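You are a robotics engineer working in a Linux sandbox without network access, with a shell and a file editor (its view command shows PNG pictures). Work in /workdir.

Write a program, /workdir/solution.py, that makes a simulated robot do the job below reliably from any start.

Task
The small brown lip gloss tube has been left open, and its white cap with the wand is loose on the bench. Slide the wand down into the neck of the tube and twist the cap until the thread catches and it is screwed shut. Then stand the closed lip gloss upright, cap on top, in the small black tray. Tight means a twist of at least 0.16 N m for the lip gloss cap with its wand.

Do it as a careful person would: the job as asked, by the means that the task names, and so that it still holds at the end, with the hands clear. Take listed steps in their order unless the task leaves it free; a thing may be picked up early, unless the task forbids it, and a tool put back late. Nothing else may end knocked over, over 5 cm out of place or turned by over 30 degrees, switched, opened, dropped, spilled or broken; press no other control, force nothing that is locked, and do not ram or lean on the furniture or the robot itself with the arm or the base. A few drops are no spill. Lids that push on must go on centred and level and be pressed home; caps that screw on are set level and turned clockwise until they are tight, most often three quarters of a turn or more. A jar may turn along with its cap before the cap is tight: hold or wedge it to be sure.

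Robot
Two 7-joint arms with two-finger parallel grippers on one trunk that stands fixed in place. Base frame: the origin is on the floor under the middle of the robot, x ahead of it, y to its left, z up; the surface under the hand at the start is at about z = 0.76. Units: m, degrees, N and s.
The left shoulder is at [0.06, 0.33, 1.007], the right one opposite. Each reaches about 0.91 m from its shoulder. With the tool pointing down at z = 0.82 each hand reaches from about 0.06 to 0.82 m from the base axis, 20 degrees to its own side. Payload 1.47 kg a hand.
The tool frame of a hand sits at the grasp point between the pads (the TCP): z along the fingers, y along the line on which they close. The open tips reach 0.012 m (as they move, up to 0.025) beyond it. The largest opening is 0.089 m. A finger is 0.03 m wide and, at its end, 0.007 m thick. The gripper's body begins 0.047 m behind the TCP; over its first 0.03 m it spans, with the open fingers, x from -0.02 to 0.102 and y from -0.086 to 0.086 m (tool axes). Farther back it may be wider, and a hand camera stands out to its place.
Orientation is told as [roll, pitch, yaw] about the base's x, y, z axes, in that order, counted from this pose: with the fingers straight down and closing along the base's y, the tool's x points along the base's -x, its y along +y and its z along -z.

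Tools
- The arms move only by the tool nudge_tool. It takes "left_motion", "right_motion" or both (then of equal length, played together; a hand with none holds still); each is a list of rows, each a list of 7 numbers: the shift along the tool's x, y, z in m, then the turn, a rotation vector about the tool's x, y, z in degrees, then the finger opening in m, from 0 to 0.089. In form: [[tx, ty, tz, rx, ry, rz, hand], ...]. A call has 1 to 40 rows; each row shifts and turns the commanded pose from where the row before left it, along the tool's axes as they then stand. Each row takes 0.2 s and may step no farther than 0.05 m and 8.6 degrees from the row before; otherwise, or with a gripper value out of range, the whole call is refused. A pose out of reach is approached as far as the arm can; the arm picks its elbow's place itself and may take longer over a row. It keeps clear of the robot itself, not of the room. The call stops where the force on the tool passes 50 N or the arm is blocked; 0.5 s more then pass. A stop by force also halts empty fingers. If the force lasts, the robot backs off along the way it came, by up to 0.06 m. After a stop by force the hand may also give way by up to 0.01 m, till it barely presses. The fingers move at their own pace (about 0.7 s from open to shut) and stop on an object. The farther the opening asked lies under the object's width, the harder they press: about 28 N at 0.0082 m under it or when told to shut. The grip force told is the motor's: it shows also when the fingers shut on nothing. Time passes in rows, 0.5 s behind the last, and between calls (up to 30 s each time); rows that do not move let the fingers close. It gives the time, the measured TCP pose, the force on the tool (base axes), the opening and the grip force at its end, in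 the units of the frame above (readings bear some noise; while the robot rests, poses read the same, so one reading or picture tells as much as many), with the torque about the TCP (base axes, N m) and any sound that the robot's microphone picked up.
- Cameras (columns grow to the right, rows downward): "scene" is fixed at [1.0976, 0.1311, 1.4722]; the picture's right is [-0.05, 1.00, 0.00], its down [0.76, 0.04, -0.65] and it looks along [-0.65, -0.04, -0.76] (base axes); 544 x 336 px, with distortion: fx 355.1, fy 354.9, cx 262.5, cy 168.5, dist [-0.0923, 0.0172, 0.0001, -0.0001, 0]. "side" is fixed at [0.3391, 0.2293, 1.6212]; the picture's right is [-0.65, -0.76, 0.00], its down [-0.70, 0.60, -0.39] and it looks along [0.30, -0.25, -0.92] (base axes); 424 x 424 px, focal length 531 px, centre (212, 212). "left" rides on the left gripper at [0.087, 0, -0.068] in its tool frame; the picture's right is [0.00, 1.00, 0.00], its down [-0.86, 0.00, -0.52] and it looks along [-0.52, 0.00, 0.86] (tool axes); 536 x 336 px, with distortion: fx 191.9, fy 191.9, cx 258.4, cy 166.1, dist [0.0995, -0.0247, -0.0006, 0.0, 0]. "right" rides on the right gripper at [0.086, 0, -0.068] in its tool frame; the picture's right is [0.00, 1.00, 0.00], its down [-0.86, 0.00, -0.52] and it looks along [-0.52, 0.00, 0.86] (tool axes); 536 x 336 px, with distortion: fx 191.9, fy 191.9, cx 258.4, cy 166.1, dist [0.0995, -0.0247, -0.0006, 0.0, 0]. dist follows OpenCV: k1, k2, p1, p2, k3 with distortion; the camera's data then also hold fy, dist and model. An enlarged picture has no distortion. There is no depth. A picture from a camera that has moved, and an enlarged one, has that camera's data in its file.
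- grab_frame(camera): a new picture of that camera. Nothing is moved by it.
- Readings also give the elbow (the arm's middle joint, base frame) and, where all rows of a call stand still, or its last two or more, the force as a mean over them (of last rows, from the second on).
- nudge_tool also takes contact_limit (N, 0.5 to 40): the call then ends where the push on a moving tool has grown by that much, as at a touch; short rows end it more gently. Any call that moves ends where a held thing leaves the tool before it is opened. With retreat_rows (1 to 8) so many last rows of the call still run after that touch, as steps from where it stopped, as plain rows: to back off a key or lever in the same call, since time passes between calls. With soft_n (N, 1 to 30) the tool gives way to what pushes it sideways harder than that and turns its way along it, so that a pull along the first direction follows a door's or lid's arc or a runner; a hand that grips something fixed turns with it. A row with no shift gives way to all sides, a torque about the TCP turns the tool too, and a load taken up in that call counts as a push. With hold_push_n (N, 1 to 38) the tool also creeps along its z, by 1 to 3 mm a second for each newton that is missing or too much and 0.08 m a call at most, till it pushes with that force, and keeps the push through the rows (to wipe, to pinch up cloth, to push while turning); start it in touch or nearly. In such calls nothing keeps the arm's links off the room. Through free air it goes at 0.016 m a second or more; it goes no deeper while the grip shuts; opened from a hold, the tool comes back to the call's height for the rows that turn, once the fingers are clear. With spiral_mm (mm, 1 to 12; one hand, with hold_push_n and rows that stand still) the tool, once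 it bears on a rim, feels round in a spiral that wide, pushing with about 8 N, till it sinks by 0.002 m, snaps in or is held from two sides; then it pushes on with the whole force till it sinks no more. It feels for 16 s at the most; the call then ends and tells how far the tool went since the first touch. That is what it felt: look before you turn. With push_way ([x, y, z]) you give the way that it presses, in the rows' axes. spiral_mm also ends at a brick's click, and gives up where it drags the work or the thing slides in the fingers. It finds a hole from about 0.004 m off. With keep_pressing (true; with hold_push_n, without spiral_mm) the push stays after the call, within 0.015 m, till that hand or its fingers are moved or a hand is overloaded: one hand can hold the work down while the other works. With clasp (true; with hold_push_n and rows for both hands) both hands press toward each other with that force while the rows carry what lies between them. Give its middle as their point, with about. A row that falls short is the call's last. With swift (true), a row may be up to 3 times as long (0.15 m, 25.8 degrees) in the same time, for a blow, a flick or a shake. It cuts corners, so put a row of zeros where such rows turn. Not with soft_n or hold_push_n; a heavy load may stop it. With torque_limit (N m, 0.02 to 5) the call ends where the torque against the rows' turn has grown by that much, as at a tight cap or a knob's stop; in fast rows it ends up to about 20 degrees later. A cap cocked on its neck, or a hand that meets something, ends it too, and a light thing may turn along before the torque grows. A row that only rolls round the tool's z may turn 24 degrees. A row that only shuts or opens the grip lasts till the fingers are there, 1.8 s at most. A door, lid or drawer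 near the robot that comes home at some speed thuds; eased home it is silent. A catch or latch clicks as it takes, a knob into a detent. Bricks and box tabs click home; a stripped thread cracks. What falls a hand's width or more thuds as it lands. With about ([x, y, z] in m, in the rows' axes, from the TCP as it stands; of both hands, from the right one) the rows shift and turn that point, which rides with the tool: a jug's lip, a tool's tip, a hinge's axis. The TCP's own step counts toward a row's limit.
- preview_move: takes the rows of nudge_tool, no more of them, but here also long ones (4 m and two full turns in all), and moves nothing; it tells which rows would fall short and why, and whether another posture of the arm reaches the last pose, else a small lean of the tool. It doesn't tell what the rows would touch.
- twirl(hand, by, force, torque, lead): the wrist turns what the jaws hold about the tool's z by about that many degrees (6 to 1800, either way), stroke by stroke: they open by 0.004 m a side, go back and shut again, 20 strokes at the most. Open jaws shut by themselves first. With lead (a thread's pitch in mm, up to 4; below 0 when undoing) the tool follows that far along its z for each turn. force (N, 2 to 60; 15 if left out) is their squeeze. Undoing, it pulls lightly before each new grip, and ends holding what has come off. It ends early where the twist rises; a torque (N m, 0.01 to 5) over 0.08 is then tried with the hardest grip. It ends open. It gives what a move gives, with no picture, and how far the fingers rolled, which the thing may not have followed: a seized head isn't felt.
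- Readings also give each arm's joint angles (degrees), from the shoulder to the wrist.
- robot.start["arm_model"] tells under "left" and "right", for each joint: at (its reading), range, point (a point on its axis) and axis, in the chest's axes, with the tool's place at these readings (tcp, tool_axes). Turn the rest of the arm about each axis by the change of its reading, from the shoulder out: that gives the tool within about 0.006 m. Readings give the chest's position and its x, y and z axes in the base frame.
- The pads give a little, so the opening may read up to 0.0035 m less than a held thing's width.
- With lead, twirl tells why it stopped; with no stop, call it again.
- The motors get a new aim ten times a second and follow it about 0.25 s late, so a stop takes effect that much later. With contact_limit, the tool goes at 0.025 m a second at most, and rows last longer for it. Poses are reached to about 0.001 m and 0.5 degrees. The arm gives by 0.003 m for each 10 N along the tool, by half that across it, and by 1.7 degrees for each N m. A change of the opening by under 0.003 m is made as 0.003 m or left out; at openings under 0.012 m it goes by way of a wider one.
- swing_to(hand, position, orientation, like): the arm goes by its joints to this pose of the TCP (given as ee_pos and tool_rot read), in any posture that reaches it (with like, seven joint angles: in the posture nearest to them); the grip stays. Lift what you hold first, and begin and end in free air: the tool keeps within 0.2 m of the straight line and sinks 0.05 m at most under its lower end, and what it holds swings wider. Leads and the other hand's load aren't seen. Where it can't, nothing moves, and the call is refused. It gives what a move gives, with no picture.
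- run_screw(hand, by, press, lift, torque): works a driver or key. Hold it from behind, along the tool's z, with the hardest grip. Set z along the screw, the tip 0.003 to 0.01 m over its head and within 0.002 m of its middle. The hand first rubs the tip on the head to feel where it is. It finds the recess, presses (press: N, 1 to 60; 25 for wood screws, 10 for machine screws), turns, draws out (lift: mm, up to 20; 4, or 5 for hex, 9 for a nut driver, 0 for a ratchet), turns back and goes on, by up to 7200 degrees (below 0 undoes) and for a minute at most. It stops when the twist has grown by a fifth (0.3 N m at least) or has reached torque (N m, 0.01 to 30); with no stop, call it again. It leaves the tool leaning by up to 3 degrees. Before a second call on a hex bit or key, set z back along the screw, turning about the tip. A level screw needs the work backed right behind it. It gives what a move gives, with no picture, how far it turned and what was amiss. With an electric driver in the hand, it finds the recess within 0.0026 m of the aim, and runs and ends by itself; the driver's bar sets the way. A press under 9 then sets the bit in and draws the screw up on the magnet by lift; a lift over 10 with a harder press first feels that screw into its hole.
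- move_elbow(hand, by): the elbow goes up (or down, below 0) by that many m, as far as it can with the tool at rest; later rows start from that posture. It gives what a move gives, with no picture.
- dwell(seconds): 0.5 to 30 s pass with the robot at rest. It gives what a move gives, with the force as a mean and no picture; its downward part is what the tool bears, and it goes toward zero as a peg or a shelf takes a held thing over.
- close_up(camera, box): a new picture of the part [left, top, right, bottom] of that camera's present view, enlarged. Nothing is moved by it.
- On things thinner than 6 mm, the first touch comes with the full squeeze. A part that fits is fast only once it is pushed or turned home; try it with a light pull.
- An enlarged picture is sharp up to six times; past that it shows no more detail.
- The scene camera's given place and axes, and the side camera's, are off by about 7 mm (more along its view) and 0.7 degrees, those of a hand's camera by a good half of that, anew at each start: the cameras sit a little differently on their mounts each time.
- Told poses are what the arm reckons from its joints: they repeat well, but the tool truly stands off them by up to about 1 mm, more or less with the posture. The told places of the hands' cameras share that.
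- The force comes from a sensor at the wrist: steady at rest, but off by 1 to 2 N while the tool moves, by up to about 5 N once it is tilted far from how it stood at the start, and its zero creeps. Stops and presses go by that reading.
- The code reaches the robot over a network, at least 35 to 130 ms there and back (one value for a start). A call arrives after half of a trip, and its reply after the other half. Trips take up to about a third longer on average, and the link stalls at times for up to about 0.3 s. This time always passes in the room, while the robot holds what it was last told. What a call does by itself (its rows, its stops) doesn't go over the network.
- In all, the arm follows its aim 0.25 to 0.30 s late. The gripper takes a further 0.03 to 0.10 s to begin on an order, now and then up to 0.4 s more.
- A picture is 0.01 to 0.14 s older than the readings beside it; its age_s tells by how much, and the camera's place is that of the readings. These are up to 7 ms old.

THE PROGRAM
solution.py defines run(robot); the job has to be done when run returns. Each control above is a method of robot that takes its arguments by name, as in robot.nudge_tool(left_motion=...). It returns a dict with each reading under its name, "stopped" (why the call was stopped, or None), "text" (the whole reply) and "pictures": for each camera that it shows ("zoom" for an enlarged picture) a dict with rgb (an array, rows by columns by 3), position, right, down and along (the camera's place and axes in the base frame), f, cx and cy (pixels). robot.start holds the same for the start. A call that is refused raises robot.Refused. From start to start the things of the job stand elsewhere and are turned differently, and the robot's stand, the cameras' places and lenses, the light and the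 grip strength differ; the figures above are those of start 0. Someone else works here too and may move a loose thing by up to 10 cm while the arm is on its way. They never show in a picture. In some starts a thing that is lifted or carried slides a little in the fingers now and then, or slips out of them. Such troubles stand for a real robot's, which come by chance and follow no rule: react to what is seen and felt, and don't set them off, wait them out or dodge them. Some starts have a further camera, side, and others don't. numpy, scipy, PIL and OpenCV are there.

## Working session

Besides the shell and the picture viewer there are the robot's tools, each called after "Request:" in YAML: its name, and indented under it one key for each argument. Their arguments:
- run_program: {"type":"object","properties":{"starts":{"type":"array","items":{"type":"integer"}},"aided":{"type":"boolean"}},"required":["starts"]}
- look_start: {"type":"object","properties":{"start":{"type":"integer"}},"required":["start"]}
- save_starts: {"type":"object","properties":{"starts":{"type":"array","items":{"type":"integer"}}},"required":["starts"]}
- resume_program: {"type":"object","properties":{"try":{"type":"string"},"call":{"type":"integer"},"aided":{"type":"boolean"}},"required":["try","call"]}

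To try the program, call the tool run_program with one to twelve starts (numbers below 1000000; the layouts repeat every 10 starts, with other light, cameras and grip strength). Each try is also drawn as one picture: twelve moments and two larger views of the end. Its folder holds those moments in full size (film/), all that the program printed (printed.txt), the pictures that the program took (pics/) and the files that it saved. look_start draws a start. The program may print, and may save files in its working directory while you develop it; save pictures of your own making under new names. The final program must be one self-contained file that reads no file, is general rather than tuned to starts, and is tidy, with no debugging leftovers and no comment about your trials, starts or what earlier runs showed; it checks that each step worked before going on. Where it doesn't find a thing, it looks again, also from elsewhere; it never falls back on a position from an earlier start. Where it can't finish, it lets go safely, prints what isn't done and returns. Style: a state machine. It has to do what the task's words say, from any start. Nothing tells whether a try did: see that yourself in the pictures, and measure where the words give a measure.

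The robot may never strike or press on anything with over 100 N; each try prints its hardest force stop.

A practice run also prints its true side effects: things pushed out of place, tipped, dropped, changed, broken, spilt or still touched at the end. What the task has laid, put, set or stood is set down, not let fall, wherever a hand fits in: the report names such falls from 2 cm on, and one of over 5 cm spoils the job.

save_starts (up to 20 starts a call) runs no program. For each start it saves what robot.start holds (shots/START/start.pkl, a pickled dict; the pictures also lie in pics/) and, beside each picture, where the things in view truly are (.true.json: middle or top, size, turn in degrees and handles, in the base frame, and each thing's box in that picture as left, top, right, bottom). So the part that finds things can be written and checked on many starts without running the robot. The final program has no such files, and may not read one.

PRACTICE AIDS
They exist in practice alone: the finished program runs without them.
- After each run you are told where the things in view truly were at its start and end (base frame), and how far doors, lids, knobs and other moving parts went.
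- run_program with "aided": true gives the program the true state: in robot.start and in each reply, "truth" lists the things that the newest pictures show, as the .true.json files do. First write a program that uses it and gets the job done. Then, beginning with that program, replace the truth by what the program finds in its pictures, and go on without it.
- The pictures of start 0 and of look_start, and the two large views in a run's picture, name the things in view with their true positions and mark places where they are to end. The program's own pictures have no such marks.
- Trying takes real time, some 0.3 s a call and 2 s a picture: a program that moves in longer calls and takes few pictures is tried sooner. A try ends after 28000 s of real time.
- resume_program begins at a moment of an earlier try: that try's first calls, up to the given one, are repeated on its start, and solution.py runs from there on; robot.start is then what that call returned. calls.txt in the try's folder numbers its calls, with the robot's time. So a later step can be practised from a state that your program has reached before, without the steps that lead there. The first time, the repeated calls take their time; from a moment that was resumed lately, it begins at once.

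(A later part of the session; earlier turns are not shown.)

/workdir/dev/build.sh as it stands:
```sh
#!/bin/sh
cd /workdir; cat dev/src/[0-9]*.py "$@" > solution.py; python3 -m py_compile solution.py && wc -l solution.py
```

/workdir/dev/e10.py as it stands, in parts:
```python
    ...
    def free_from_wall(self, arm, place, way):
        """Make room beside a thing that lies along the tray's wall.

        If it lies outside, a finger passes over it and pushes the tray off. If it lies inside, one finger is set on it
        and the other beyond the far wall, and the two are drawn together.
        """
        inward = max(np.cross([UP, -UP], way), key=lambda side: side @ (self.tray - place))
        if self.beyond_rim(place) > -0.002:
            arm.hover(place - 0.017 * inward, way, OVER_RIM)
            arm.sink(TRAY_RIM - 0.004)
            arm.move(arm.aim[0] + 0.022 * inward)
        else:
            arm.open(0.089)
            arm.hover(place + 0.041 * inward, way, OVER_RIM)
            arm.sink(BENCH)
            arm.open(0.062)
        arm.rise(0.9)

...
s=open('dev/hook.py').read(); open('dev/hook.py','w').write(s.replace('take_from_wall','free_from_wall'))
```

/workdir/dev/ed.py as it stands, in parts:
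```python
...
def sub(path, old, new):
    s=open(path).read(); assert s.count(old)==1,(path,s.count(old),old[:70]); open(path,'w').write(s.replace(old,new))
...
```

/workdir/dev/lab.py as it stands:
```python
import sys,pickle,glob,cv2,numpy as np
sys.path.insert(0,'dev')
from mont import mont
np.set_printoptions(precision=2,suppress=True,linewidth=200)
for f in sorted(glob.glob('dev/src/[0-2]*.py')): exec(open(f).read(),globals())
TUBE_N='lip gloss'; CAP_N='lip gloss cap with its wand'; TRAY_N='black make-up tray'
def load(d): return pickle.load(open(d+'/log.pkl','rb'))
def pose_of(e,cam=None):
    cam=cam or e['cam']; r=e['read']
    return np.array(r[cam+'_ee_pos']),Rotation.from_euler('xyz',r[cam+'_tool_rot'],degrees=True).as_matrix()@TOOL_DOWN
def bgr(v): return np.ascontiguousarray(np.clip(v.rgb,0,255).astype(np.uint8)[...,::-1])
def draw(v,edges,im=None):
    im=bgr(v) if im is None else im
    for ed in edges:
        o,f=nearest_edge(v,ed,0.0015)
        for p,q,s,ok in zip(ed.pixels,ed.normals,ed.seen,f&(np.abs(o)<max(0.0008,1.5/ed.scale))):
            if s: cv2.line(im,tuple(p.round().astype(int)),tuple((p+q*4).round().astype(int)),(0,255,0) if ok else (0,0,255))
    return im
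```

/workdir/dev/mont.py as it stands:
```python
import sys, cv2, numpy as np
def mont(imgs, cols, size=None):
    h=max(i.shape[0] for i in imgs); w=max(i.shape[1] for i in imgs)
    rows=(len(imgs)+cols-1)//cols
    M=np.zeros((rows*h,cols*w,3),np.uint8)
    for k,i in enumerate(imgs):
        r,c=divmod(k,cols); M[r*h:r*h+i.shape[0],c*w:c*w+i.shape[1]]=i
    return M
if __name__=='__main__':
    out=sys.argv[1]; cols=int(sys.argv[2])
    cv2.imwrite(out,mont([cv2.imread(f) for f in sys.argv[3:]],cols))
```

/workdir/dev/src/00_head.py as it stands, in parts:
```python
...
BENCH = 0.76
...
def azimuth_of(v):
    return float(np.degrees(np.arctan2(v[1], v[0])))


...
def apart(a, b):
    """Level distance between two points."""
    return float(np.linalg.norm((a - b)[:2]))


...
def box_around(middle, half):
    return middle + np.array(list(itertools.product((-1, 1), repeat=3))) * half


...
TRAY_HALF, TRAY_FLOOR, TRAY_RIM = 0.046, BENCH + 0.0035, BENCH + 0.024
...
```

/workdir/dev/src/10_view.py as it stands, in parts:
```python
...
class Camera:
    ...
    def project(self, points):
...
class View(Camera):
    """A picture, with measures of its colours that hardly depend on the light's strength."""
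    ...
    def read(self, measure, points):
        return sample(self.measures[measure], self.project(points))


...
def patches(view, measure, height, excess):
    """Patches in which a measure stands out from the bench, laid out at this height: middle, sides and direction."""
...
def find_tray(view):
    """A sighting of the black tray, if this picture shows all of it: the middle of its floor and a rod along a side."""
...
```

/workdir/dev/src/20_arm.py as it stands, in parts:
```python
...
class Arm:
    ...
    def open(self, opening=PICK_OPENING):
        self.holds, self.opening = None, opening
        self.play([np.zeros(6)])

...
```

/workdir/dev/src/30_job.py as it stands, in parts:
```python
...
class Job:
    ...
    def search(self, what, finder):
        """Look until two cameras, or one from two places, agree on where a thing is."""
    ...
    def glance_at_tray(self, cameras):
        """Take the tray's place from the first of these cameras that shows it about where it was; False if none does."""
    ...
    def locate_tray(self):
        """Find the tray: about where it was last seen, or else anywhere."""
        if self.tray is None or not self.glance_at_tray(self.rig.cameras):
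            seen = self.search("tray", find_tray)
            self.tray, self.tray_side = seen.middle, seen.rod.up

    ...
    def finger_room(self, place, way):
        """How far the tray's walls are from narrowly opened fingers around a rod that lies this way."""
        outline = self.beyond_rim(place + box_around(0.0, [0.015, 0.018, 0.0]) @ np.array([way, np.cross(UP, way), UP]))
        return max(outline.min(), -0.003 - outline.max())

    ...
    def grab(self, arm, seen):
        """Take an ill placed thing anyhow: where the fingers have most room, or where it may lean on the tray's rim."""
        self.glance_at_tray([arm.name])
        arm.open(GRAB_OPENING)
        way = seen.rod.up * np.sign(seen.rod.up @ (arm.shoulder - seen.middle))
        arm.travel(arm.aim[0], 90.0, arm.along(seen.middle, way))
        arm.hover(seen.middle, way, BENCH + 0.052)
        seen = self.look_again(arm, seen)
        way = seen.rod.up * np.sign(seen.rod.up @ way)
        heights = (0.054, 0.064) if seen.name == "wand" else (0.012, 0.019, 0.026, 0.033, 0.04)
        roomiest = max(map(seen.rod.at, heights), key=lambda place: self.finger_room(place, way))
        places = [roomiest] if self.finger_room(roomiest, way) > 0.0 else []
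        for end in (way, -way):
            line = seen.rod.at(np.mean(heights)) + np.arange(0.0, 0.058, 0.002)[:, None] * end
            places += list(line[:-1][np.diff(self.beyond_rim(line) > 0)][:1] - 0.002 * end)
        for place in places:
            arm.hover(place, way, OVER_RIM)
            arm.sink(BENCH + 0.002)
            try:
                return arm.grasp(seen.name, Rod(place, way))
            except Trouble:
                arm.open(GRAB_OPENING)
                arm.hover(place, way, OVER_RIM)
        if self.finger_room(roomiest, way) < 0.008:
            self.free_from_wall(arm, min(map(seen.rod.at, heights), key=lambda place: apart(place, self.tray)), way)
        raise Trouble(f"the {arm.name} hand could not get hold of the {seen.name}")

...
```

```bash
cd /workdir && cat dev/c.py && cat dev/hook.py && cat dev/ed.py && cat dev/trayerr.py
```

```text
def _st(job):
    job.locate_tray(); job.cap='tight'
    job.capper,job.holder=sorted(job.rig.arms.values(),key=lambda arm: apart(arm.shoulder,job.tray))
    job.get_ready=job.take_tube
START[0]=_st
_st0=_st
def _st(job):
    for a in job.rig.arms.values(): a.open(); a.calibrate()
    _st0(job); job.put_by=lambda: None
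START[0]=_st


# ---- dev hook
import pickle, sys
np.set_printoptions(precision=2, suppress=True, linewidth=200)
LOG=[]; T={}; TAG=['']; NAMES={'lip gloss':'tube','lip gloss cap with its wand':'cap','black make-up tray':'tray'}
_call=Rig.call
def _logged(self,tool,**a):
    r=_call(self,tool,**a)
    for t in r.get('truth') or []:
        if t['name'] in NAMES: T[t['name']]=t
    if tool in('grab_frame','close_up'):
        f=sys._getframe(2); names=[]
        while f and len(names)<6: names.append(f.f_code.co_name); f=f.f_back
        tag=next((n for n in names if n not in('close_up','look','scan','<genexpr>','<listcomp>','confirmed','look_at','look_again','glance_at_tray')),'')
        LOG.append(dict(tag=TAG[0]+':'+tag,tool=tool,cam=a['camera'],pic=list(r['pictures'].values())[0],truth=dict(T),
            shift={k:x.camera_shift for k,x in self.arms.items()},load={k:None if x.load is None else tuple(x.load) for k,x in self.arms.items()},holds={k:x.holds for k,x in self.arms.items()},
            read={k:v for k,v in self.readings.items() if k not in('pictures','truth','text')}))
    elif 'short' in r.get('text','') or 'heard' in r.get('text',''):
        print('   !',[l[:170] for l in r['text'].split('\n') if 'short' in l or 'heard' in l])
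    return r
Rig.call=_logged
def _wrap(name):
    f=getattr(Job,name)
    def g(self):
        TAG[0]=name; print(f"[{self.rig.readings['time_s']:.0f}s pic{len(LOG)}] {name}",*[f"{a.name[0]}{a.read('joint angles').round().astype(int).tolist()}" for a in self.rig.arms.values()])
        return f(self)
    g.__name__=name; setattr(Job,name,g)
for n in 'get_ready take_tube take_wand put_by lift_cap size_up insert_wand screw_shut take_over set_down check_result take_stock give_up'.split(): _wrap(n)
_fit_rod=fit_rod
def fit_rod(view,parts,guess,spans,lowest=0.0,ahead=None,sideways=None):
    k=dict(lowest=lowest,ahead=ahead,sideways=sideways); r,s=_fit_rod(view,parts,guess,spans,**k)
    if sys._getframe(1).f_code.co_name!='find_resting': LOG[-1].setdefault('fits',[]).append((view.origin,[tuple(p) for p in parts],tuple(guess),spans,k,tuple(r),s))
    if sys._getframe(1).f_code.co_name not in('find_resting','<listcomp>','sight_tip_and_mouth'): print('   fit',sys._getframe(1).f_code.co_name,'d',(r.at(0.05)-guess.at(0.05))*1000,'lean',round(angle_between(r.up,UP),1),s)
    return r,s
_s=Job.sight_tip_and_mouth
def _s2(self):
    t,w=_s(self); print('   tip-mouth',(w.foot-t.at(MOUTH))*1000,'lean %.1f %.1f'%(angle_between(t.up,UP),angle_between(w.up,UP))); return t,w
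Job.sight_tip_and_mouth=_s2
def _spy(name,fmt):
    f=getattr(Job,name)
    def g(self,*a,**k):
        r=f(self,*a,**k); print('   ',name,fmt(self,r)); return r
    setattr(Job,name,g)
_spy('rim_by_touch',lambda s,r:round(r*1000,1)); _spy('rim_by_sight',lambda s,r:round(r*1000,1))
_spy('twist_to',lambda s,r:('tighten',r,LAST.get('twirl'),LAST.get('stroke'),LAST.get('n'),LAST.get('grip')))
_spy('look_closer',lambda s,r:(r.name,r.posture,r.middle*1000))
LAST={}
_c2=Rig.call
def _c3(self,tool,**a):
    r=_c2(self,tool,**a)
    if tool=='twirl': LAST['twirl']=(str(r['stopped'])[-36:],r.get('fingers rolled')); LAST['n']=0
    if 'torque_limit' in a: LAST['stroke']=str(r['stopped'])[28:70]; LAST['n']+=1; LAST['grip']=(r['left_gripper_force'],r['right_gripper_force'])
    return r
Rig.call=_c3
for _n in ('grab','free_from_wall','pick','take_standing','lay_down'):
    def _mk(n):
        f=getattr(Job,n)
        def g(self,arm,*a,**k):
            print('    >',n,arm.name[0],{x:(T[y].get('centre') or T[y]['top'],T[y].get('tilt',T[y]['yaw'])) for y,x in NAMES.items() if y in T} if n in('grab','free_from_wall') else '')
            return f(self,arm,*a,**k)
        setattr(Job,n,g)
    _mk(_n)
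_sink=Arm.sink
def _sink2(self,h):
    _sink(self,h); p,r=self.pose; print('    sink',round(h,4),'tips',((p+FINGER_TIP*r[:,2])*1000).round(1),np.round(stance_of(r)))
Arm.sink=_sink2
_spy('locate_tray',lambda s,r:(s.tray*1000,len(LOG)))
_ds=dark_share
def dark_share(v,m):
    r=_ds(v,m); print('    dark',LOG[-1]['cam'],round(r,2)); return r
CHAOS={}; RNG=[None]; DROPS=[0]
_play=Arm.play
def _chaos(self,rows,**o):
    if RNG[0] is None: RNG[0]=np.random.default_rng(int(abs(self.rig.robot.start['left_joint angles'][0])*10)+CHAOS.get('seed',0))
    p=CHAOS.get(TAG[0],CHAOS.get('any',0))
    if self.holds and not o and len(rows)>1 and DROPS[0]<CHAOS.get('most',0) and RNG[0].random()<1-(1-p)**len(rows):
        DROPS[0]+=1; k=int(RNG[0].integers(min(len(rows),36))); what,self.holds=self.holds,None
        part=[[*map(float,r),0.0 if i<k else 0.022] for i,r in enumerate(rows[:k+3])]
        self.rig.call('nudge_tool',**{self.name+'_motion':part}); self.aim=self.pose; self.opening=0.022
        raise Slip(f'CHAOS drop of {what} near {self.pose[0].round(2)}')
    return _play(self,rows,**o)
Arm.play=_chaos
START=[None]
_sg=Job.sight_gloss; OVER=[0]
def _sg2(self):
    if OVER[0]<CHAOS.get('over',0):
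        OVER[0]+=1; c=self.capper; g=np.random.default_rng(int(abs(self.rig.robot.start['left_joint angles'][0])*10)+CHAOS.get('seed',0)+OVER[0])
        a,d,b=stance_of(c.aim[1]); c.move(c.aim[0]+np.r_[g.uniform(-0.035,0.02),g.uniform(-0.035,0.035),0.012],a,d+g.uniform(-14,14),g.uniform(-14,14))
        c.open(0.03); self.rig.call('dwell',seconds=1.0); raise Slip('CHAOS drop over the tray')
    return _sg(self)
Job.sight_gloss=_sg2
import io,contextlib
def run(robot):
    out=io.StringIO()
    try:
        with contextlib.redirect_stdout(out): 
            if 'left' not in robot.start.get('pictures',{}):
                robot.start['pictures']={}
                for c in ('left','right','scene','side'):
                    try: robot.start['pictures'].update(robot.grab_frame(camera=c)['pictures'])
                    except robot.Refused: pass
            job=Job(robot)
            if START[0]: START[0](job)
            job.run()
    finally:
        pickle.dump(LOG,open('log.pkl','wb')); open('trace.txt','w').write(out.getvalue())
        print('\n'.join(l[:150] for l in out.getvalue().split('\n') if l[:1] not in '[ ' or 'tighten' in l))
H='dev/src/00_head.py'; V='dev/src/10_view.py'; A='dev/src/20_arm.py'; J='dev/src/30_job.py'
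def sub(path, old, new):
    s=open(path).read(); assert s.count(old)==1,(path,s.count(old),old[:70]); open(path,'w').write(s.replace(old,new))
def between(path, first, after, new):
    s=open(path).read(); a=s.index(first); b=s.index(after,a+1); open(path,'w').write(s[:a]+new+s[b:])
exec(open('dev/lab.py').read())
for d in sorted(sum((glob.glob(p) for p in sys.argv[1:]),[])):
    try: log=load(d)
    except Exception: continue
    out=[]
    for i,e in enumerate(log):
        st,tag=e['tag'].split(':')
        if not(st=='get_ready' or tag in('locate_tray','grab','take')): continue
        if TRAY_N not in e['truth']: continue
        v=View(e['pic']); 
        if e['cam'] in e['shift']: v.origin=v.origin+pose_of(e)[1]@e['shift'][e['cam']]
        s=find_tray(v); t=np.array(e['truth'][TRAY_N]['top'])
        if s: out.append(f"{tag[:3]}{i}{e['cam'][:2]}{((s.middle-t)[:2]*1000).round().astype(int).tolist()}")
        elif tag in('locate_tray','take'): out.append(f"{tag[:3]}{i}{e['cam'][:2]}-")
    print(d[5:],' '.join(out))
```

```bash
cd /workdir && cat > /tmp/e.py <<'EOF'
exec(open('dev/ed.py').read())
sub(J,"place + 0.041 * inward","place + 0.048 * inward")
sub(J,"""        self.glance_at_tray(self.rig.cameras)
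        seen = self.search(names[-1]""","""        self.glance_at_tray(self.rig.arms)
        seen = self.search(names[-1]""")
sub(J,"if self.finger_room(roomiest, way) > 0.0 else []","if self.finger_room(roomiest, way) > -0.005 else []")
EOF
python3 /tmp/e.py && dev/build.sh dev/hook.py dev/c.py
```

```text
1328 solution.py
```

Request:
resume_program:
  try: "032_start3"
  call: 869
  aided: true

```text
start 3: the program ran to its end; ended at 988 s after 163 calls; force stops 0; side effects: makeup tray was pushed out of place; lip gloss is still touched; picture: runs/040_start3/film.png
truly, at the start (base frame, m): lip gloss middle [0.49, 0.02, 0.767], turned -90.0 degrees; black make-up tray top [0.597, -0.216, 0.763], turned -71.0 degrees; make-up tray middle [0.597, -0.216, 0.772], turned -71.0 degrees; lip gloss cap with its wand middle [0.509, -0.1, 0.767], turned -90.0 degrees; eye pencil middle [0.819, -0.118, 0.835], turned -89.0 degrees; lipstick cap middle [0.838, 0.006, 0.806], turned 174.0 degrees; lipstick cap middle [0.837, -0.019, 0.816], turned 172.0 degrees; slim lipstick cap middle [0.836, -0.043, 0.828], turned 170.0 degrees; lipstick cap middle [0.862, 0.003, 0.808], turned 169.0 degrees; blusher brush middle [0.864, -0.121, 0.833], turned -89.0 degrees; lipstick cap middle [0.863, -0.023, 0.814], turned 176.0 degrees; liner brush middle [0.895, -0.134, 0.847], turned -89.0 degrees; blue lip balm cap middle [0.893, -0.001, 0.804], turned 172.0 degrees; mini mascara cap with its wand middle [0.887, -0.026, 0.796], turned 172.0 degrees
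truly, at the end (base frame, m): lip gloss middle [0.508, -0.243, 0.881], turned 20.0 degrees; black make-up tray top [0.527, -0.243, 0.763], turned -71.0 degrees; lip gloss cap with its wand middle [0.512, -0.255, 0.881], turned -161.0 degrees; make-up tray middle [0.527, -0.243, 0.772], turned -71.0 degrees; eye pencil middle [0.819, -0.118, 0.835], turned -89.0 degrees; side hook middle [0.824, 0.475, 0.815], turned 108.0 degrees; plastic tube middle [0.915, 0.486, 0.813], turned 106.0 degrees; plastic tube middle [0.894, 0.535, 0.813], turned -75.0 degrees; plastic tube middle [0.906, 0.506, 0.802], turned 107.0 degrees; plastic tube middle [0.897, 0.529, 0.802], turned 106.0 degrees; plastic tube middle [0.904, 0.518, 0.802], turned -76.0 degrees; plastic tube middle [0.895, 0.541, 0.802], turned -75.0 degrees; shelf tray middle [0.929, 0.495, 0.811], turned 16.0 degrees
take_tube: the right hand could not get hold of the lip gloss
take_tube: the right hand could not get hold of the lip gloss
```

```bash
cd /workdir && cut -c1-260 runs/040_start3/trace.txt; ls runs/040_start3 runs/040_start3/film; tail -5 runs/040_start3/calls.txt
```

```text
    locate_tray (array([ 547.6 , -242.05,  763.5 ]), 31)
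[873s pic31] take_tube l[3, 0, -3, 107, 0, 58, 0] r[0, 0, 0, 108, 0, 57, 0]
    look_closer ('lip gloss', 'leaning', array([ 506.28, -241.32,  775.8 ]))
    > grab r {'tube': ([0.509, -0.243, 0.771], 90), 'cap': ([0.513, -0.255, 0.771], 90), 'tray': ([0.545, -0.238, 0.763], -71.0)}
    sink 0.762 tips [ 497.2 -212.8  786.4] [108.  90.  -0.]
    > free_from_wall r {'tube': ([0.509, -0.243, 0.771], 90), 'cap': ([0.513, -0.255, 0.771], 90), 'tray': ([0.546, -0.237, 0.763], -71.0)}
    sink 0.76 tips [ 556.8 -238.3  766.8] [108.  90.  -0.]
take_tube: the right hand could not get hold of the lip gloss
[911s pic48] take_stock l[2, 0, -3, 108, 1, 57, -1] r[4, 11, 6, 115, -2, 54, -97]
[918s pic48] take_tube l[3, 0, -3, 108, 0, 58, 0] r[3, 0, -3, 108, 0, 57, 0]
    look_closer ('lip gloss', 'leaning', array([ 507.84, -240.26,  775.8 ]))
    > grab r {'tube': ([0.51, -0.242, 0.771], 90), 'cap': ([0.514, -0.254, 0.771], 90), 'tray': ([0.534, -0.241, 0.763], -72.0)}
    sink 0.762 tips [ 505.4 -236.9  785.9] [109.  90.   0.]
    sink 0.762 tips [ 498.4 -211.8  786.4] [109.  90.  -0.]
    > free_from_wall r {'tube': ([0.51, -0.242, 0.771], 90), 'cap': ([0.514, -0.254, 0.771], 90), 'tray': ([0.534, -0.241, 0.763], -72.0)}
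    sink 0.76 tips [ 557.9 -239.5  766.6] [109.  90.   0.]
take_tube: the right hand could not get hold of the lip gloss
[957s pic65] take_stock l[3, 0, -3, 108, 0, 58, 0] r[6, 11, 5, 115, -1, 54, -98]
[964s pic65] take_tube l[3, 0, -3, 108, 0, 57, 0] r[4, 0, -4, 108, 0, 57, 0]
    look_closer ('lip gloss', 'lying', array([ 505.19, -237.06,  770.3 ]))
    > grab r {'tube': ([0.509, -0.242, 0.771], 90), 'cap': ([0.513, -0.254, 0.771], 90), 'tray': ([0.526, -0.244, 0.763], -71.0)}
    sink 0.762 tips [ 505.7 -235.4  766.5] [109.  90.   0.]
runs/040_start3:
calls.txt
film
film.png
log.pkl
pics
printed.txt
solution.py
trace.txt

runs/040_start3/film:
00_870s.png
01_870s.png
02_871s.png
03_871s.png
04_871s.png
05_917s.png
06_917s.png
07_966s.png
08_966s.png
09_966s.png
10_988s.png
11_988s.png
1028 983.2 s nudge_tool
1029 984.0 s nudge_tool
1030 985.0 s nudge_tool
1031 986.1 s nudge_tool
1032 987.5 s nudge_tool
```

View /workdir/runs/040_start3/film.png

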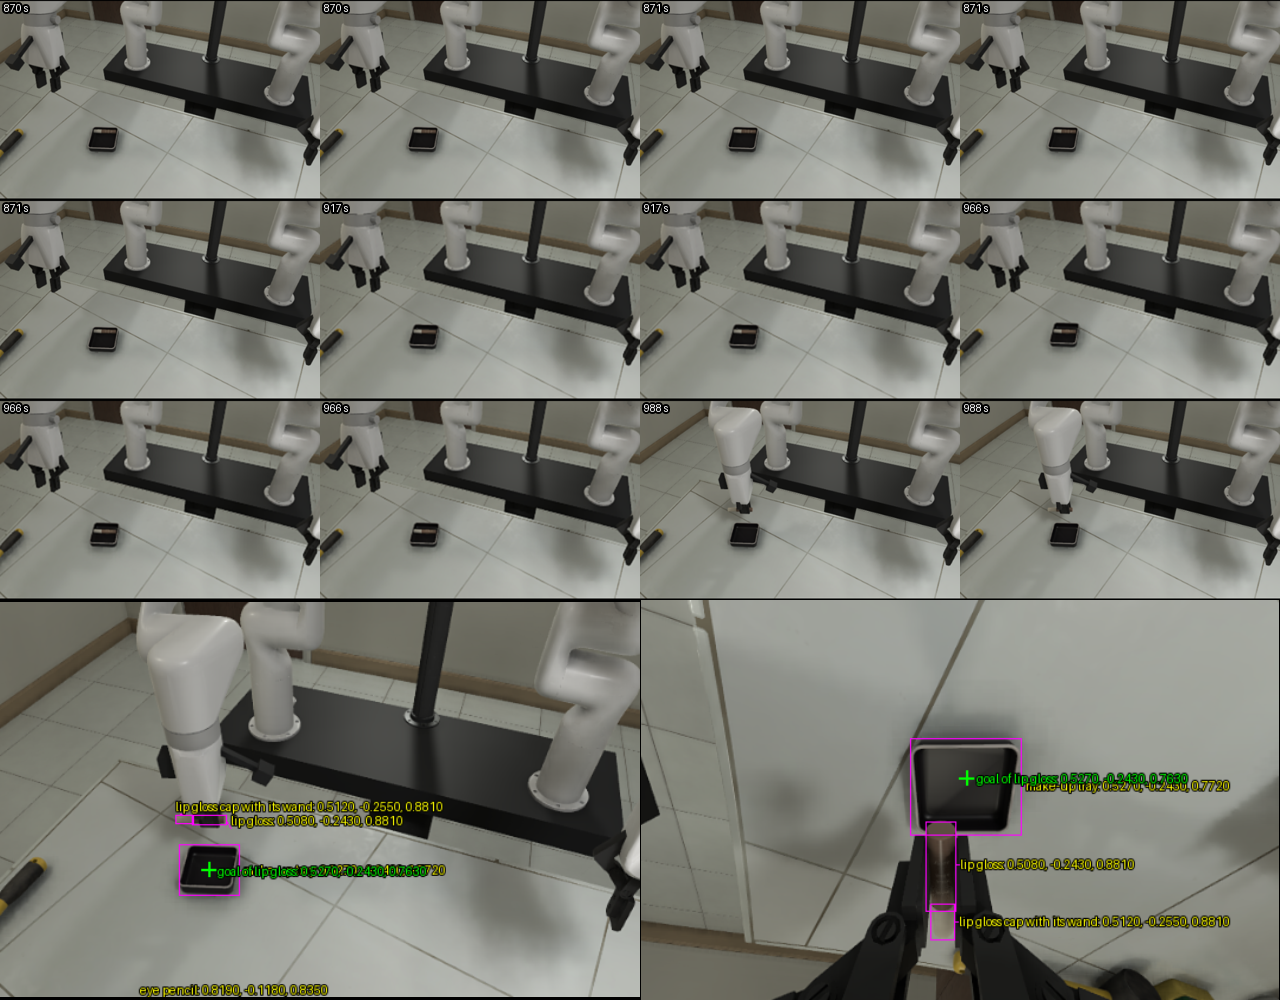

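```bash
cd /workdir && cat > /tmp/e.py <<'EOF'
exec(open('dev/ed.py').read())
sub(J,"arm.open(0.062)","arm.open(0.05)")
EOF
python3 /tmp/e.py && dev/build.sh dev/hook.py dev/c.py
```

```text
1328 solution.py
```

Request:
resume_program:
  try: "032_start3"
  call: 869
  aided: true

```text
start 3: the program ran to its end; ended at 1052 s after 237 calls; force stops 0; side effects: makeup tray was pushed out of place; lip gloss is still touched; lip gloss/cap is still touched; picture: runs/041_start3/film.png
truly, at the start (base frame, m): lip gloss middle [0.49, 0.02, 0.767], turned -90.0 degrees; black make-up tray top [0.597, -0.216, 0.763], turned -71.0 degrees; make-up tray middle [0.597, -0.216, 0.772], turned -71.0 degrees; lip gloss cap with its wand middle [0.509, -0.1, 0.767], turned -90.0 degrees; eye pencil middle [0.819, -0.118, 0.835], turned -89.0 degrees; lipstick cap middle [0.838, 0.006, 0.806], turned 174.0 degrees; lipstick cap middle [0.837, -0.019, 0.816], turned 172.0 degrees; slim lipstick cap middle [0.836, -0.043, 0.828], turned 170.0 degrees; lipstick cap middle [0.862, 0.003, 0.808], turned 169.0 degrees; blusher brush middle [0.864, -0.121, 0.833], turned -89.0 degrees; lipstick cap middle [0.863, -0.023, 0.814], turned 176.0 degrees; liner brush middle [0.895, -0.134, 0.847], turned -89.0 degrees; blue lip balm cap middle [0.893, -0.001, 0.804], turned 172.0 degrees; mini mascara cap with its wand middle [0.887, -0.026, 0.796], turned 172.0 degrees
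truly, at the end (base frame, m): lip gloss middle [0.509, -0.244, 0.888], turned -139.0 degrees; black make-up tray top [0.524, -0.245, 0.763], turned -71.0 degrees; lip gloss cap with its wand middle [0.513, -0.256, 0.892], turned 78.0 degrees; make-up tray middle [0.524, -0.245, 0.772], turned -71.0 degrees; eye pencil middle [0.819, -0.118, 0.835], turned -89.0 degrees; side hook middle [0.824, 0.475, 0.815], turned 108.0 degrees; plastic tube middle [0.915, 0.486, 0.813], turned 106.0 degrees; plastic tube middle [0.894, 0.535, 0.813], turned -75.0 degrees; plastic tube middle [0.906, 0.506, 0.802], turned 107.0 degrees; plastic tube middle [0.897, 0.529, 0.802], turned 106.0 degrees; plastic tube middle [0.904, 0.518, 0.802], turned -76.0 degrees; plastic tube middle [0.895, 0.541, 0.802], turned -75.0 degrees; shelf tray middle [0.929, 0.495, 0.811], turned 16.0 degrees
take_tube: the right hand could not get hold of the lip gloss
take_tube: the right hand could not get hold of the lip gloss
take_tube: the right hand could not get hold of the lip gloss
take_tube: the lip gloss slipped out of the right hand
```

```bash
cd /workdir && cut -c1-260 runs/041_start3/trace.txt
```

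```text
    locate_tray (array([ 547.6 , -242.05,  763.5 ]), 31)
[873s pic31] take_tube l[3, 0, -3, 107, 0, 58, 0] r[0, 0, 0, 108, 0, 57, 0]
    look_closer ('lip gloss', 'leaning', array([ 506.42, -241.03,  775.8 ]))
    > grab r {'tube': ([0.509, -0.243, 0.771], 90), 'cap': ([0.513, -0.255, 0.771], 90), 'tray': ([0.545, -0.238, 0.763], -71.0)}
    sink 0.762 tips [ 497.7 -213.5  786.5] [110.  90.  -0.]
    > free_from_wall r {'tube': ([0.509, -0.243, 0.771], 90), 'cap': ([0.513, -0.255, 0.771], 90), 'tray': ([0.546, -0.238, 0.763], -71.0)}
    sink 0.76 tips [ 556.1 -237.2  766.9] [110.  90.  -0.]
take_tube: the right hand could not get hold of the lip gloss
[909s pic48] take_stock l[2, 0, -3, 108, 1, 57, -1] r[4, 11, 7, 115, -1, 54, -98]
[917s pic48] take_tube l[3, 0, -3, 108, 0, 58, 0] r[3, 0, -3, 108, 0, 57, 0]
    look_closer ('lip gloss', 'leaning', array([ 506.14, -241.32,  775.8 ]))
    > grab r {'tube': ([0.509, -0.243, 0.771], 90), 'cap': ([0.513, -0.255, 0.771], 90), 'tray': ([0.527, -0.244, 0.763], -71.0)}
    sink 0.762 tips [ 497.3 -213.4  786.4] [109.  90.  -0.]
    > free_from_wall r {'tube': ([0.509, -0.243, 0.771], 90), 'cap': ([0.513, -0.255, 0.771], 90), 'tray': ([0.527, -0.244, 0.763], -71.0)}
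    sink 0.76 tips [ 556.6 -240.1  766.9] [109.  90.  -0.]
take_tube: the right hand could not get hold of the lip gloss
[949s pic65] take_stock l[3, 0, -3, 108, 0, 58, 0] r[6, 11, 4, 115, -1, 54, -99]
[956s pic65] take_tube l[3, 0, -3, 108, 0, 57, 0] r[4, 0, -4, 108, 0, 57, 0]
    look_closer ('lip gloss', 'lying', array([ 508.22, -236.91,  770.3 ]))
    > grab r {'tube': ([0.512, -0.241, 0.771], 90), 'cap': ([0.516, -0.253, 0.771], 90), 'tray': ([0.525, -0.244, 0.763], -71.0)}
    sink 0.762 tips [ 499.8 -213.   786.6] [110.  91.  -0.]
    > free_from_wall r {'tube': ([0.512, -0.241, 0.771], 90), 'cap': ([0.517, -0.253, 0.771], 90), 'tray': ([0.525, -0.244, 0.763], -71.0)}
    sink 0.76 tips [ 559.8 -237.8  766.9] [109.  90.  -0.]
take_tube: the right hand could not get hold of the lip gloss
[988s pic82] take_stock l[3, 0, -3, 108, 0, 57, 0] r[8, 11, 3, 114, -1, 54, -99]
[995s pic82] take_tube l[3, 0, -3, 108, 0, 58, 0] r[6, 0, -6, 108, 0, 57, 0]
    look_closer ('lip gloss', 'lying', array([ 510.77, -235.69,  770.3 ]))
    > grab r {'tube': ([0.515, -0.241, 0.771], 90), 'cap': ([0.519, -0.252, 0.771], 90), 'tray': ([0.524, -0.245, 0.763], -71.0)}
    sink 0.762 tips [ 517.3 -255.3  766.9] [110.  90.   0.]
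take_tube: the lip gloss slipped out of the right hand
[1016s pic99] take_stock l[3, 0, -3, 108, 0, 58, 0] r[4, 12, 6, 129, -2, 39, -99]
[1025s pic99] take_tube l[3, 0, -3, 108, 0, 57, 0] r[0, 0, 0, 108, 0, 57, 0]
    look_closer ('lip gloss', 'lying', array([ 508.57, -231.58,  770.3 ]))
    > grab r {'tube': ([0.511, -0.244, 0.778], 76), 'cap': ([0.515, -0.255, 0.781], 76), 'tray': ([0.524, -0.245, 0.763], -71.0)}
    sink 0.762 tips [ 512.9 -254.4  766.5] [110.  90.   0.]
```

```bash
cd /workdir && python3 dev/trayerr.py 'runs/04[01]*' && cat dev/lab.py && cat dev/show.py && python3 - <<'EOF'
exec(open('dev/lab.py').read())
log=load('runs/041_start3')
for i,e in enumerate(log):
    if 48<=i<66: print(i,e['tag'],e['cam'])
EOF
```

```text
040_start3 tak31le- tak32ri- gra46ri[-1, -5] tak48le- tak49ri- gra63ri[-2, -5] tak65le- tak66ri-
041_start3 tak31le- tak32ri- gra46ri[-1, -5] tak48le- tak49ri- tak65le- tak66ri- tak82le- tak83ri- tak99le- tak100ri- gra114ri[-6, 2]
import sys,pickle,glob,cv2,numpy as np
sys.path.insert(0,'dev')
from mont import mont
np.set_printoptions(precision=2,suppress=True,linewidth=200)
for f in sorted(glob.glob('dev/src/[0-2]*.py')): exec(open(f).read(),globals())
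TUBE_N='lip gloss'; CAP_N='lip gloss cap with its wand'; TRAY_N='black make-up tray'
def load(d): return pickle.load(open(d+'/log.pkl','rb'))
def pose_of(e,cam=None):
    cam=cam or e['cam']; r=e['read']
    return np.array(r[cam+'_ee_pos']),Rotation.from_euler('xyz',r[cam+'_tool_rot'],degrees=True).as_matrix()@TOOL_DOWN
def bgr(v): return np.ascontiguousarray(np.clip(v.rgb,0,255).astype(np.uint8)[...,::-1])
def draw(v,edges,im=None):
    im=bgr(v) if im is None else im
    for ed in edges:
        o,f=nearest_edge(v,ed,0.0015)
        for p,q,s,ok in zip(ed.pixels,ed.normals,ed.seen,f&(np.abs(o)<max(0.0008,1.5/ed.scale))):
            if s: cv2.line(im,tuple(p.round().astype(int)),tuple((p+q*4).round().astype(int)),(0,255,0) if ok else (0,0,255))
    return im
import sys,pickle,cv2,numpy as np
sys.path.insert(0,'dev')
from mont import mont
# show.py cols scale run:i,j,k ...
ims=[]
for a in sys.argv[3:]:
    d,idx=a.split(':'); log=pickle.load(open(f'runs/{d}/log.pkl','rb'))
    for i in idx.split(','):
        e=log[int(i)]
        im=np.ascontiguousarray(np.array(e['pic']['rgb'],np.uint8)[...,::-1]); s=float(sys.argv[2])*336/im.shape[0]
        im=cv2.resize(im,None,fx=s,fy=s,interpolation=cv2.INTER_AREA)
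        cv2.putText(im,f"{d[-7:]} {i} {e['tag']} {e['cam']}",(4,14),0,0.45,(0,0,255),1); ims.append(im)
cv2.imwrite('dev/m.png',mont(ims,int(sys.argv[1])))
48 take_tube:take left
49 take_tube:take right
50 take_tube:search left
51 take_tube:search left
52 take_tube:search left
53 take_tube:search left
54 take_tube:search left
55 take_tube:search left
56 take_tube:search left
57 take_tube:search left
58 take_tube:search left
59 take_tube:search left
60 take_tube:search right
61 take_tube:search side
62 take_tube:look_closer right
63 take_tube:grab right
64 take_tube:grab right
65 take_tube:take left
```

```bash
cd /workdir && python3 dev/show.py 3 0.9 041_start3:48,49,62,63,66,80 && python3 - <<'EOF'
exec(open('dev/lab.py').read())
log=load('runs/041_start3')
for i in (48,49,62,63,66,80):
    e=log[i]; v=View(e['pic']); v.origin=v.origin+pose_of(e)[1]@e['shift'][e['cam']]
    t=np.array(e['truth'][TRAY_N]['top'])
    for m,(w,l),al in patches(v,'dark',(BENCH+TRAY_RIM)/2,0.45):
        if apart(m,t)<0.06 and l>0.02: print(i,((m-t)*1000).round(),round(w*1000),round(l*1000))
EOF
```

```text
49 [-19.  -8.   9.] 18 83
49 [-24.   1.   9.] 117 154
62 [ -8. -35.   9.] 17 35
62 [-18.  -1.   9.] 13 42
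62 [-10.   2.   9.] 106 118
63 [ -8. -35.   9.] 17 35
63 [-9.  2.  9.] 106 118
66 [-13.  -7.   9.] 18 81
66 [-23.   0.   9.] 117 151
80 [ -2. -34.   9.] 17 36
80 [-12.  -2.   9.] 12 25
80 [-9.  1.  9.] 106 118
```

View /workdir/dev/m.png

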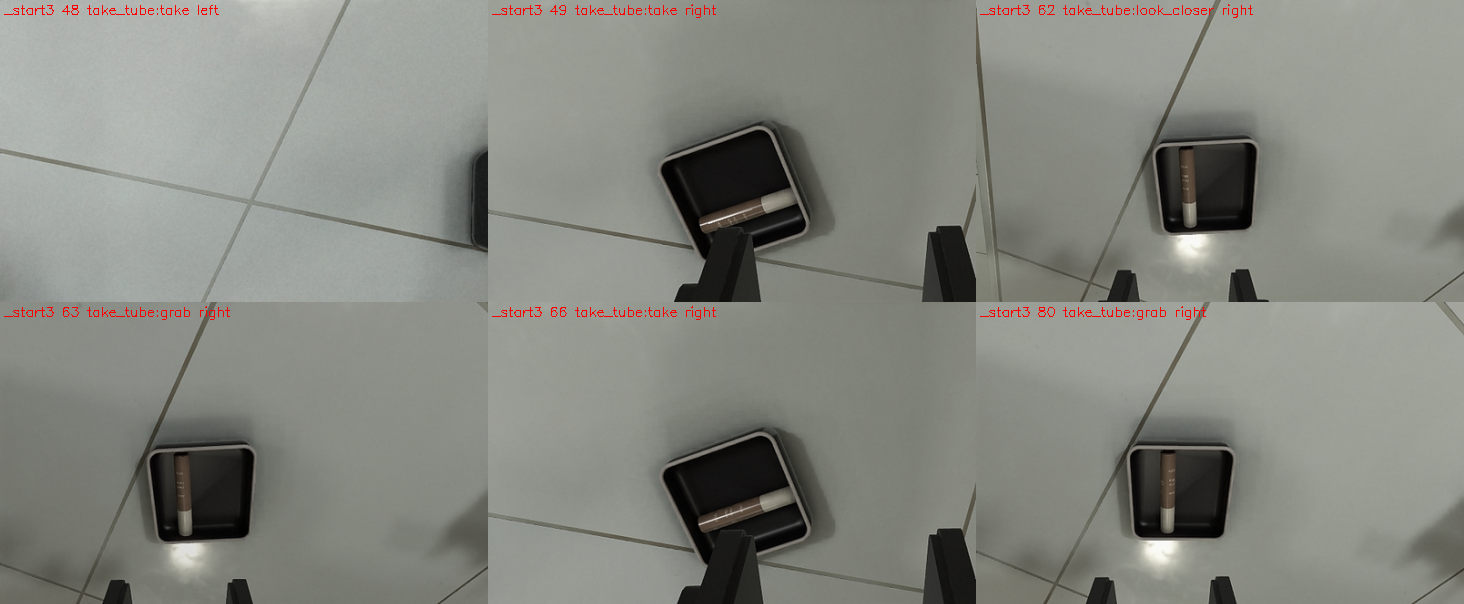

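```bash
cd /workdir && cat > dev/traystat.py <<'EOF'
exec(open('dev/lab.py').read())
import collections,os
if not os.path.exists('dev/trayset.pkl'):
    S=[]
    for d in sorted(glob.glob('runs/0[1-4]*')):
        try: log=load(d)
        except Exception: continue
        for i,e in enumerate(log):
            st,tag=e['tag'].split(':')
            if not(st=='get_ready' or tag in('locate_tray','grab','take','look_closer','set_down')): continue
            if TRAY_N not in e['truth'] or 'shift' not in e: continue
            try:
                v=View(e['pic'])
                if e['cam'] in e['shift']: v.origin=v.origin+pose_of(e)[1]@e['shift'][e['cam']]
            except Exception: continue
            t=np.array(e['truth'][TRAY_N]['top']); px=v.project(box_around(t,[0.05,0.05,0]))
            S.append((d[5:],i,e['cam'],tag,e['pic'],v.origin,t,e['truth'][TRAY_N]['yaw'],bool((px>0).all() and (px<v.size).all())))
    pickle.dump(S,open('dev/trayset.pkl','wb'))
S=pickle.load(open('dev/trayset.pkl','rb'))
if len(sys.argv)>1: exec(open(sys.argv[1]).read())
R=collections.defaultdict(list); bad=[]; miss=[]
for d,i,cam,tag,pic,o,t,yaw,inview in S:
    v=View(pic); v.origin=o; s=find_tray(v); k='hand' if cam in('left','right') else cam
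    if s:
        e=apart(s.middle,t); ye=abs((azimuth_of(s.rod.up)-yaw+45)%90-45)
        if e>0.03: bad.append((d,i,cam,round(e*1000)))
        else: R[k].append((e*1000,ye))
    elif inview: R[k+' miss'].append((0,0)); miss.append(f'{d}:{i}')
for k in sorted(R): a=np.array(R[k]); print(k,len(a),np.percentile(a,[50,90,100],axis=0).T.round(1).tolist())
print('false',bad); print(' '.join(miss[::max(1,len(miss)//24)]))
EOF
time python3 dev/traystat.py
```

```text
Traceback (most recent call last):
  File "/workdir/dev/traystat.py", line 9, in <module>
    st,tag=e['tag'].split(':')
    ^^^^^^
ValueError: not enough values to unpack (expected 2, got 1)

real	0m0.428s
user	0m0.533s
sys	0m0.077s
```

```bash
cd /workdir && sed -i "s/            st,tag=e\['tag'\].split(':')/            st,tag=(e.get('tag','')+':').split(':')[:2]/" dev/traystat.py && time python3 dev/traystat.py
```

```text
hand 167 [[4.6, 8.7, 11.7], [0.4, 0.8, 2.0]]
hand miss 157 [[0.0, 0.0, 0.0], [0.0, 0.0, 0.0]]
scene 40 [[10.0, 18.1, 19.6], [0.4, 0.7, 1.0]]
scene miss 14 [[0.0, 0.0, 0.0], [0.0, 0.0, 0.0]]
side 18 [[5.0, 8.1, 9.6], [0.4, 0.6, 1.0]]
side miss 30 [[0.0, 0.0, 0.0], [0.0, 0.0, 0.0]]
false []
025_start20:79 027_start22:219 027_start22:439 027_start22:645 027_start3:149 027_start3:285 027_start3:444 027_start3:545 028_start30:133 031_start8:87 032_start24:115 032_start3:397 034_start3:38 034_start3:61 034_start3:96 035_start3:23 035_start3:94 038_start3:48 038_start3:104 038_start3:137 039_start3:32 039_start3:85 039_start3:123 040_start3:81 041_start3:79 041_start3:115
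real	0m59.855s
user	0m56.582s
sys	0m4.038s
```

```bash
cd /workdir && python3 dev/show.py 4 0.65 025_start20:79 027_start22:219,439,645 027_start3:149,285,444,545 028_start30:133 031_start8:87 032_start24:115 032_start3:397 034_start3:38,61,96 035_start3:23
```

```text
(no output)
```

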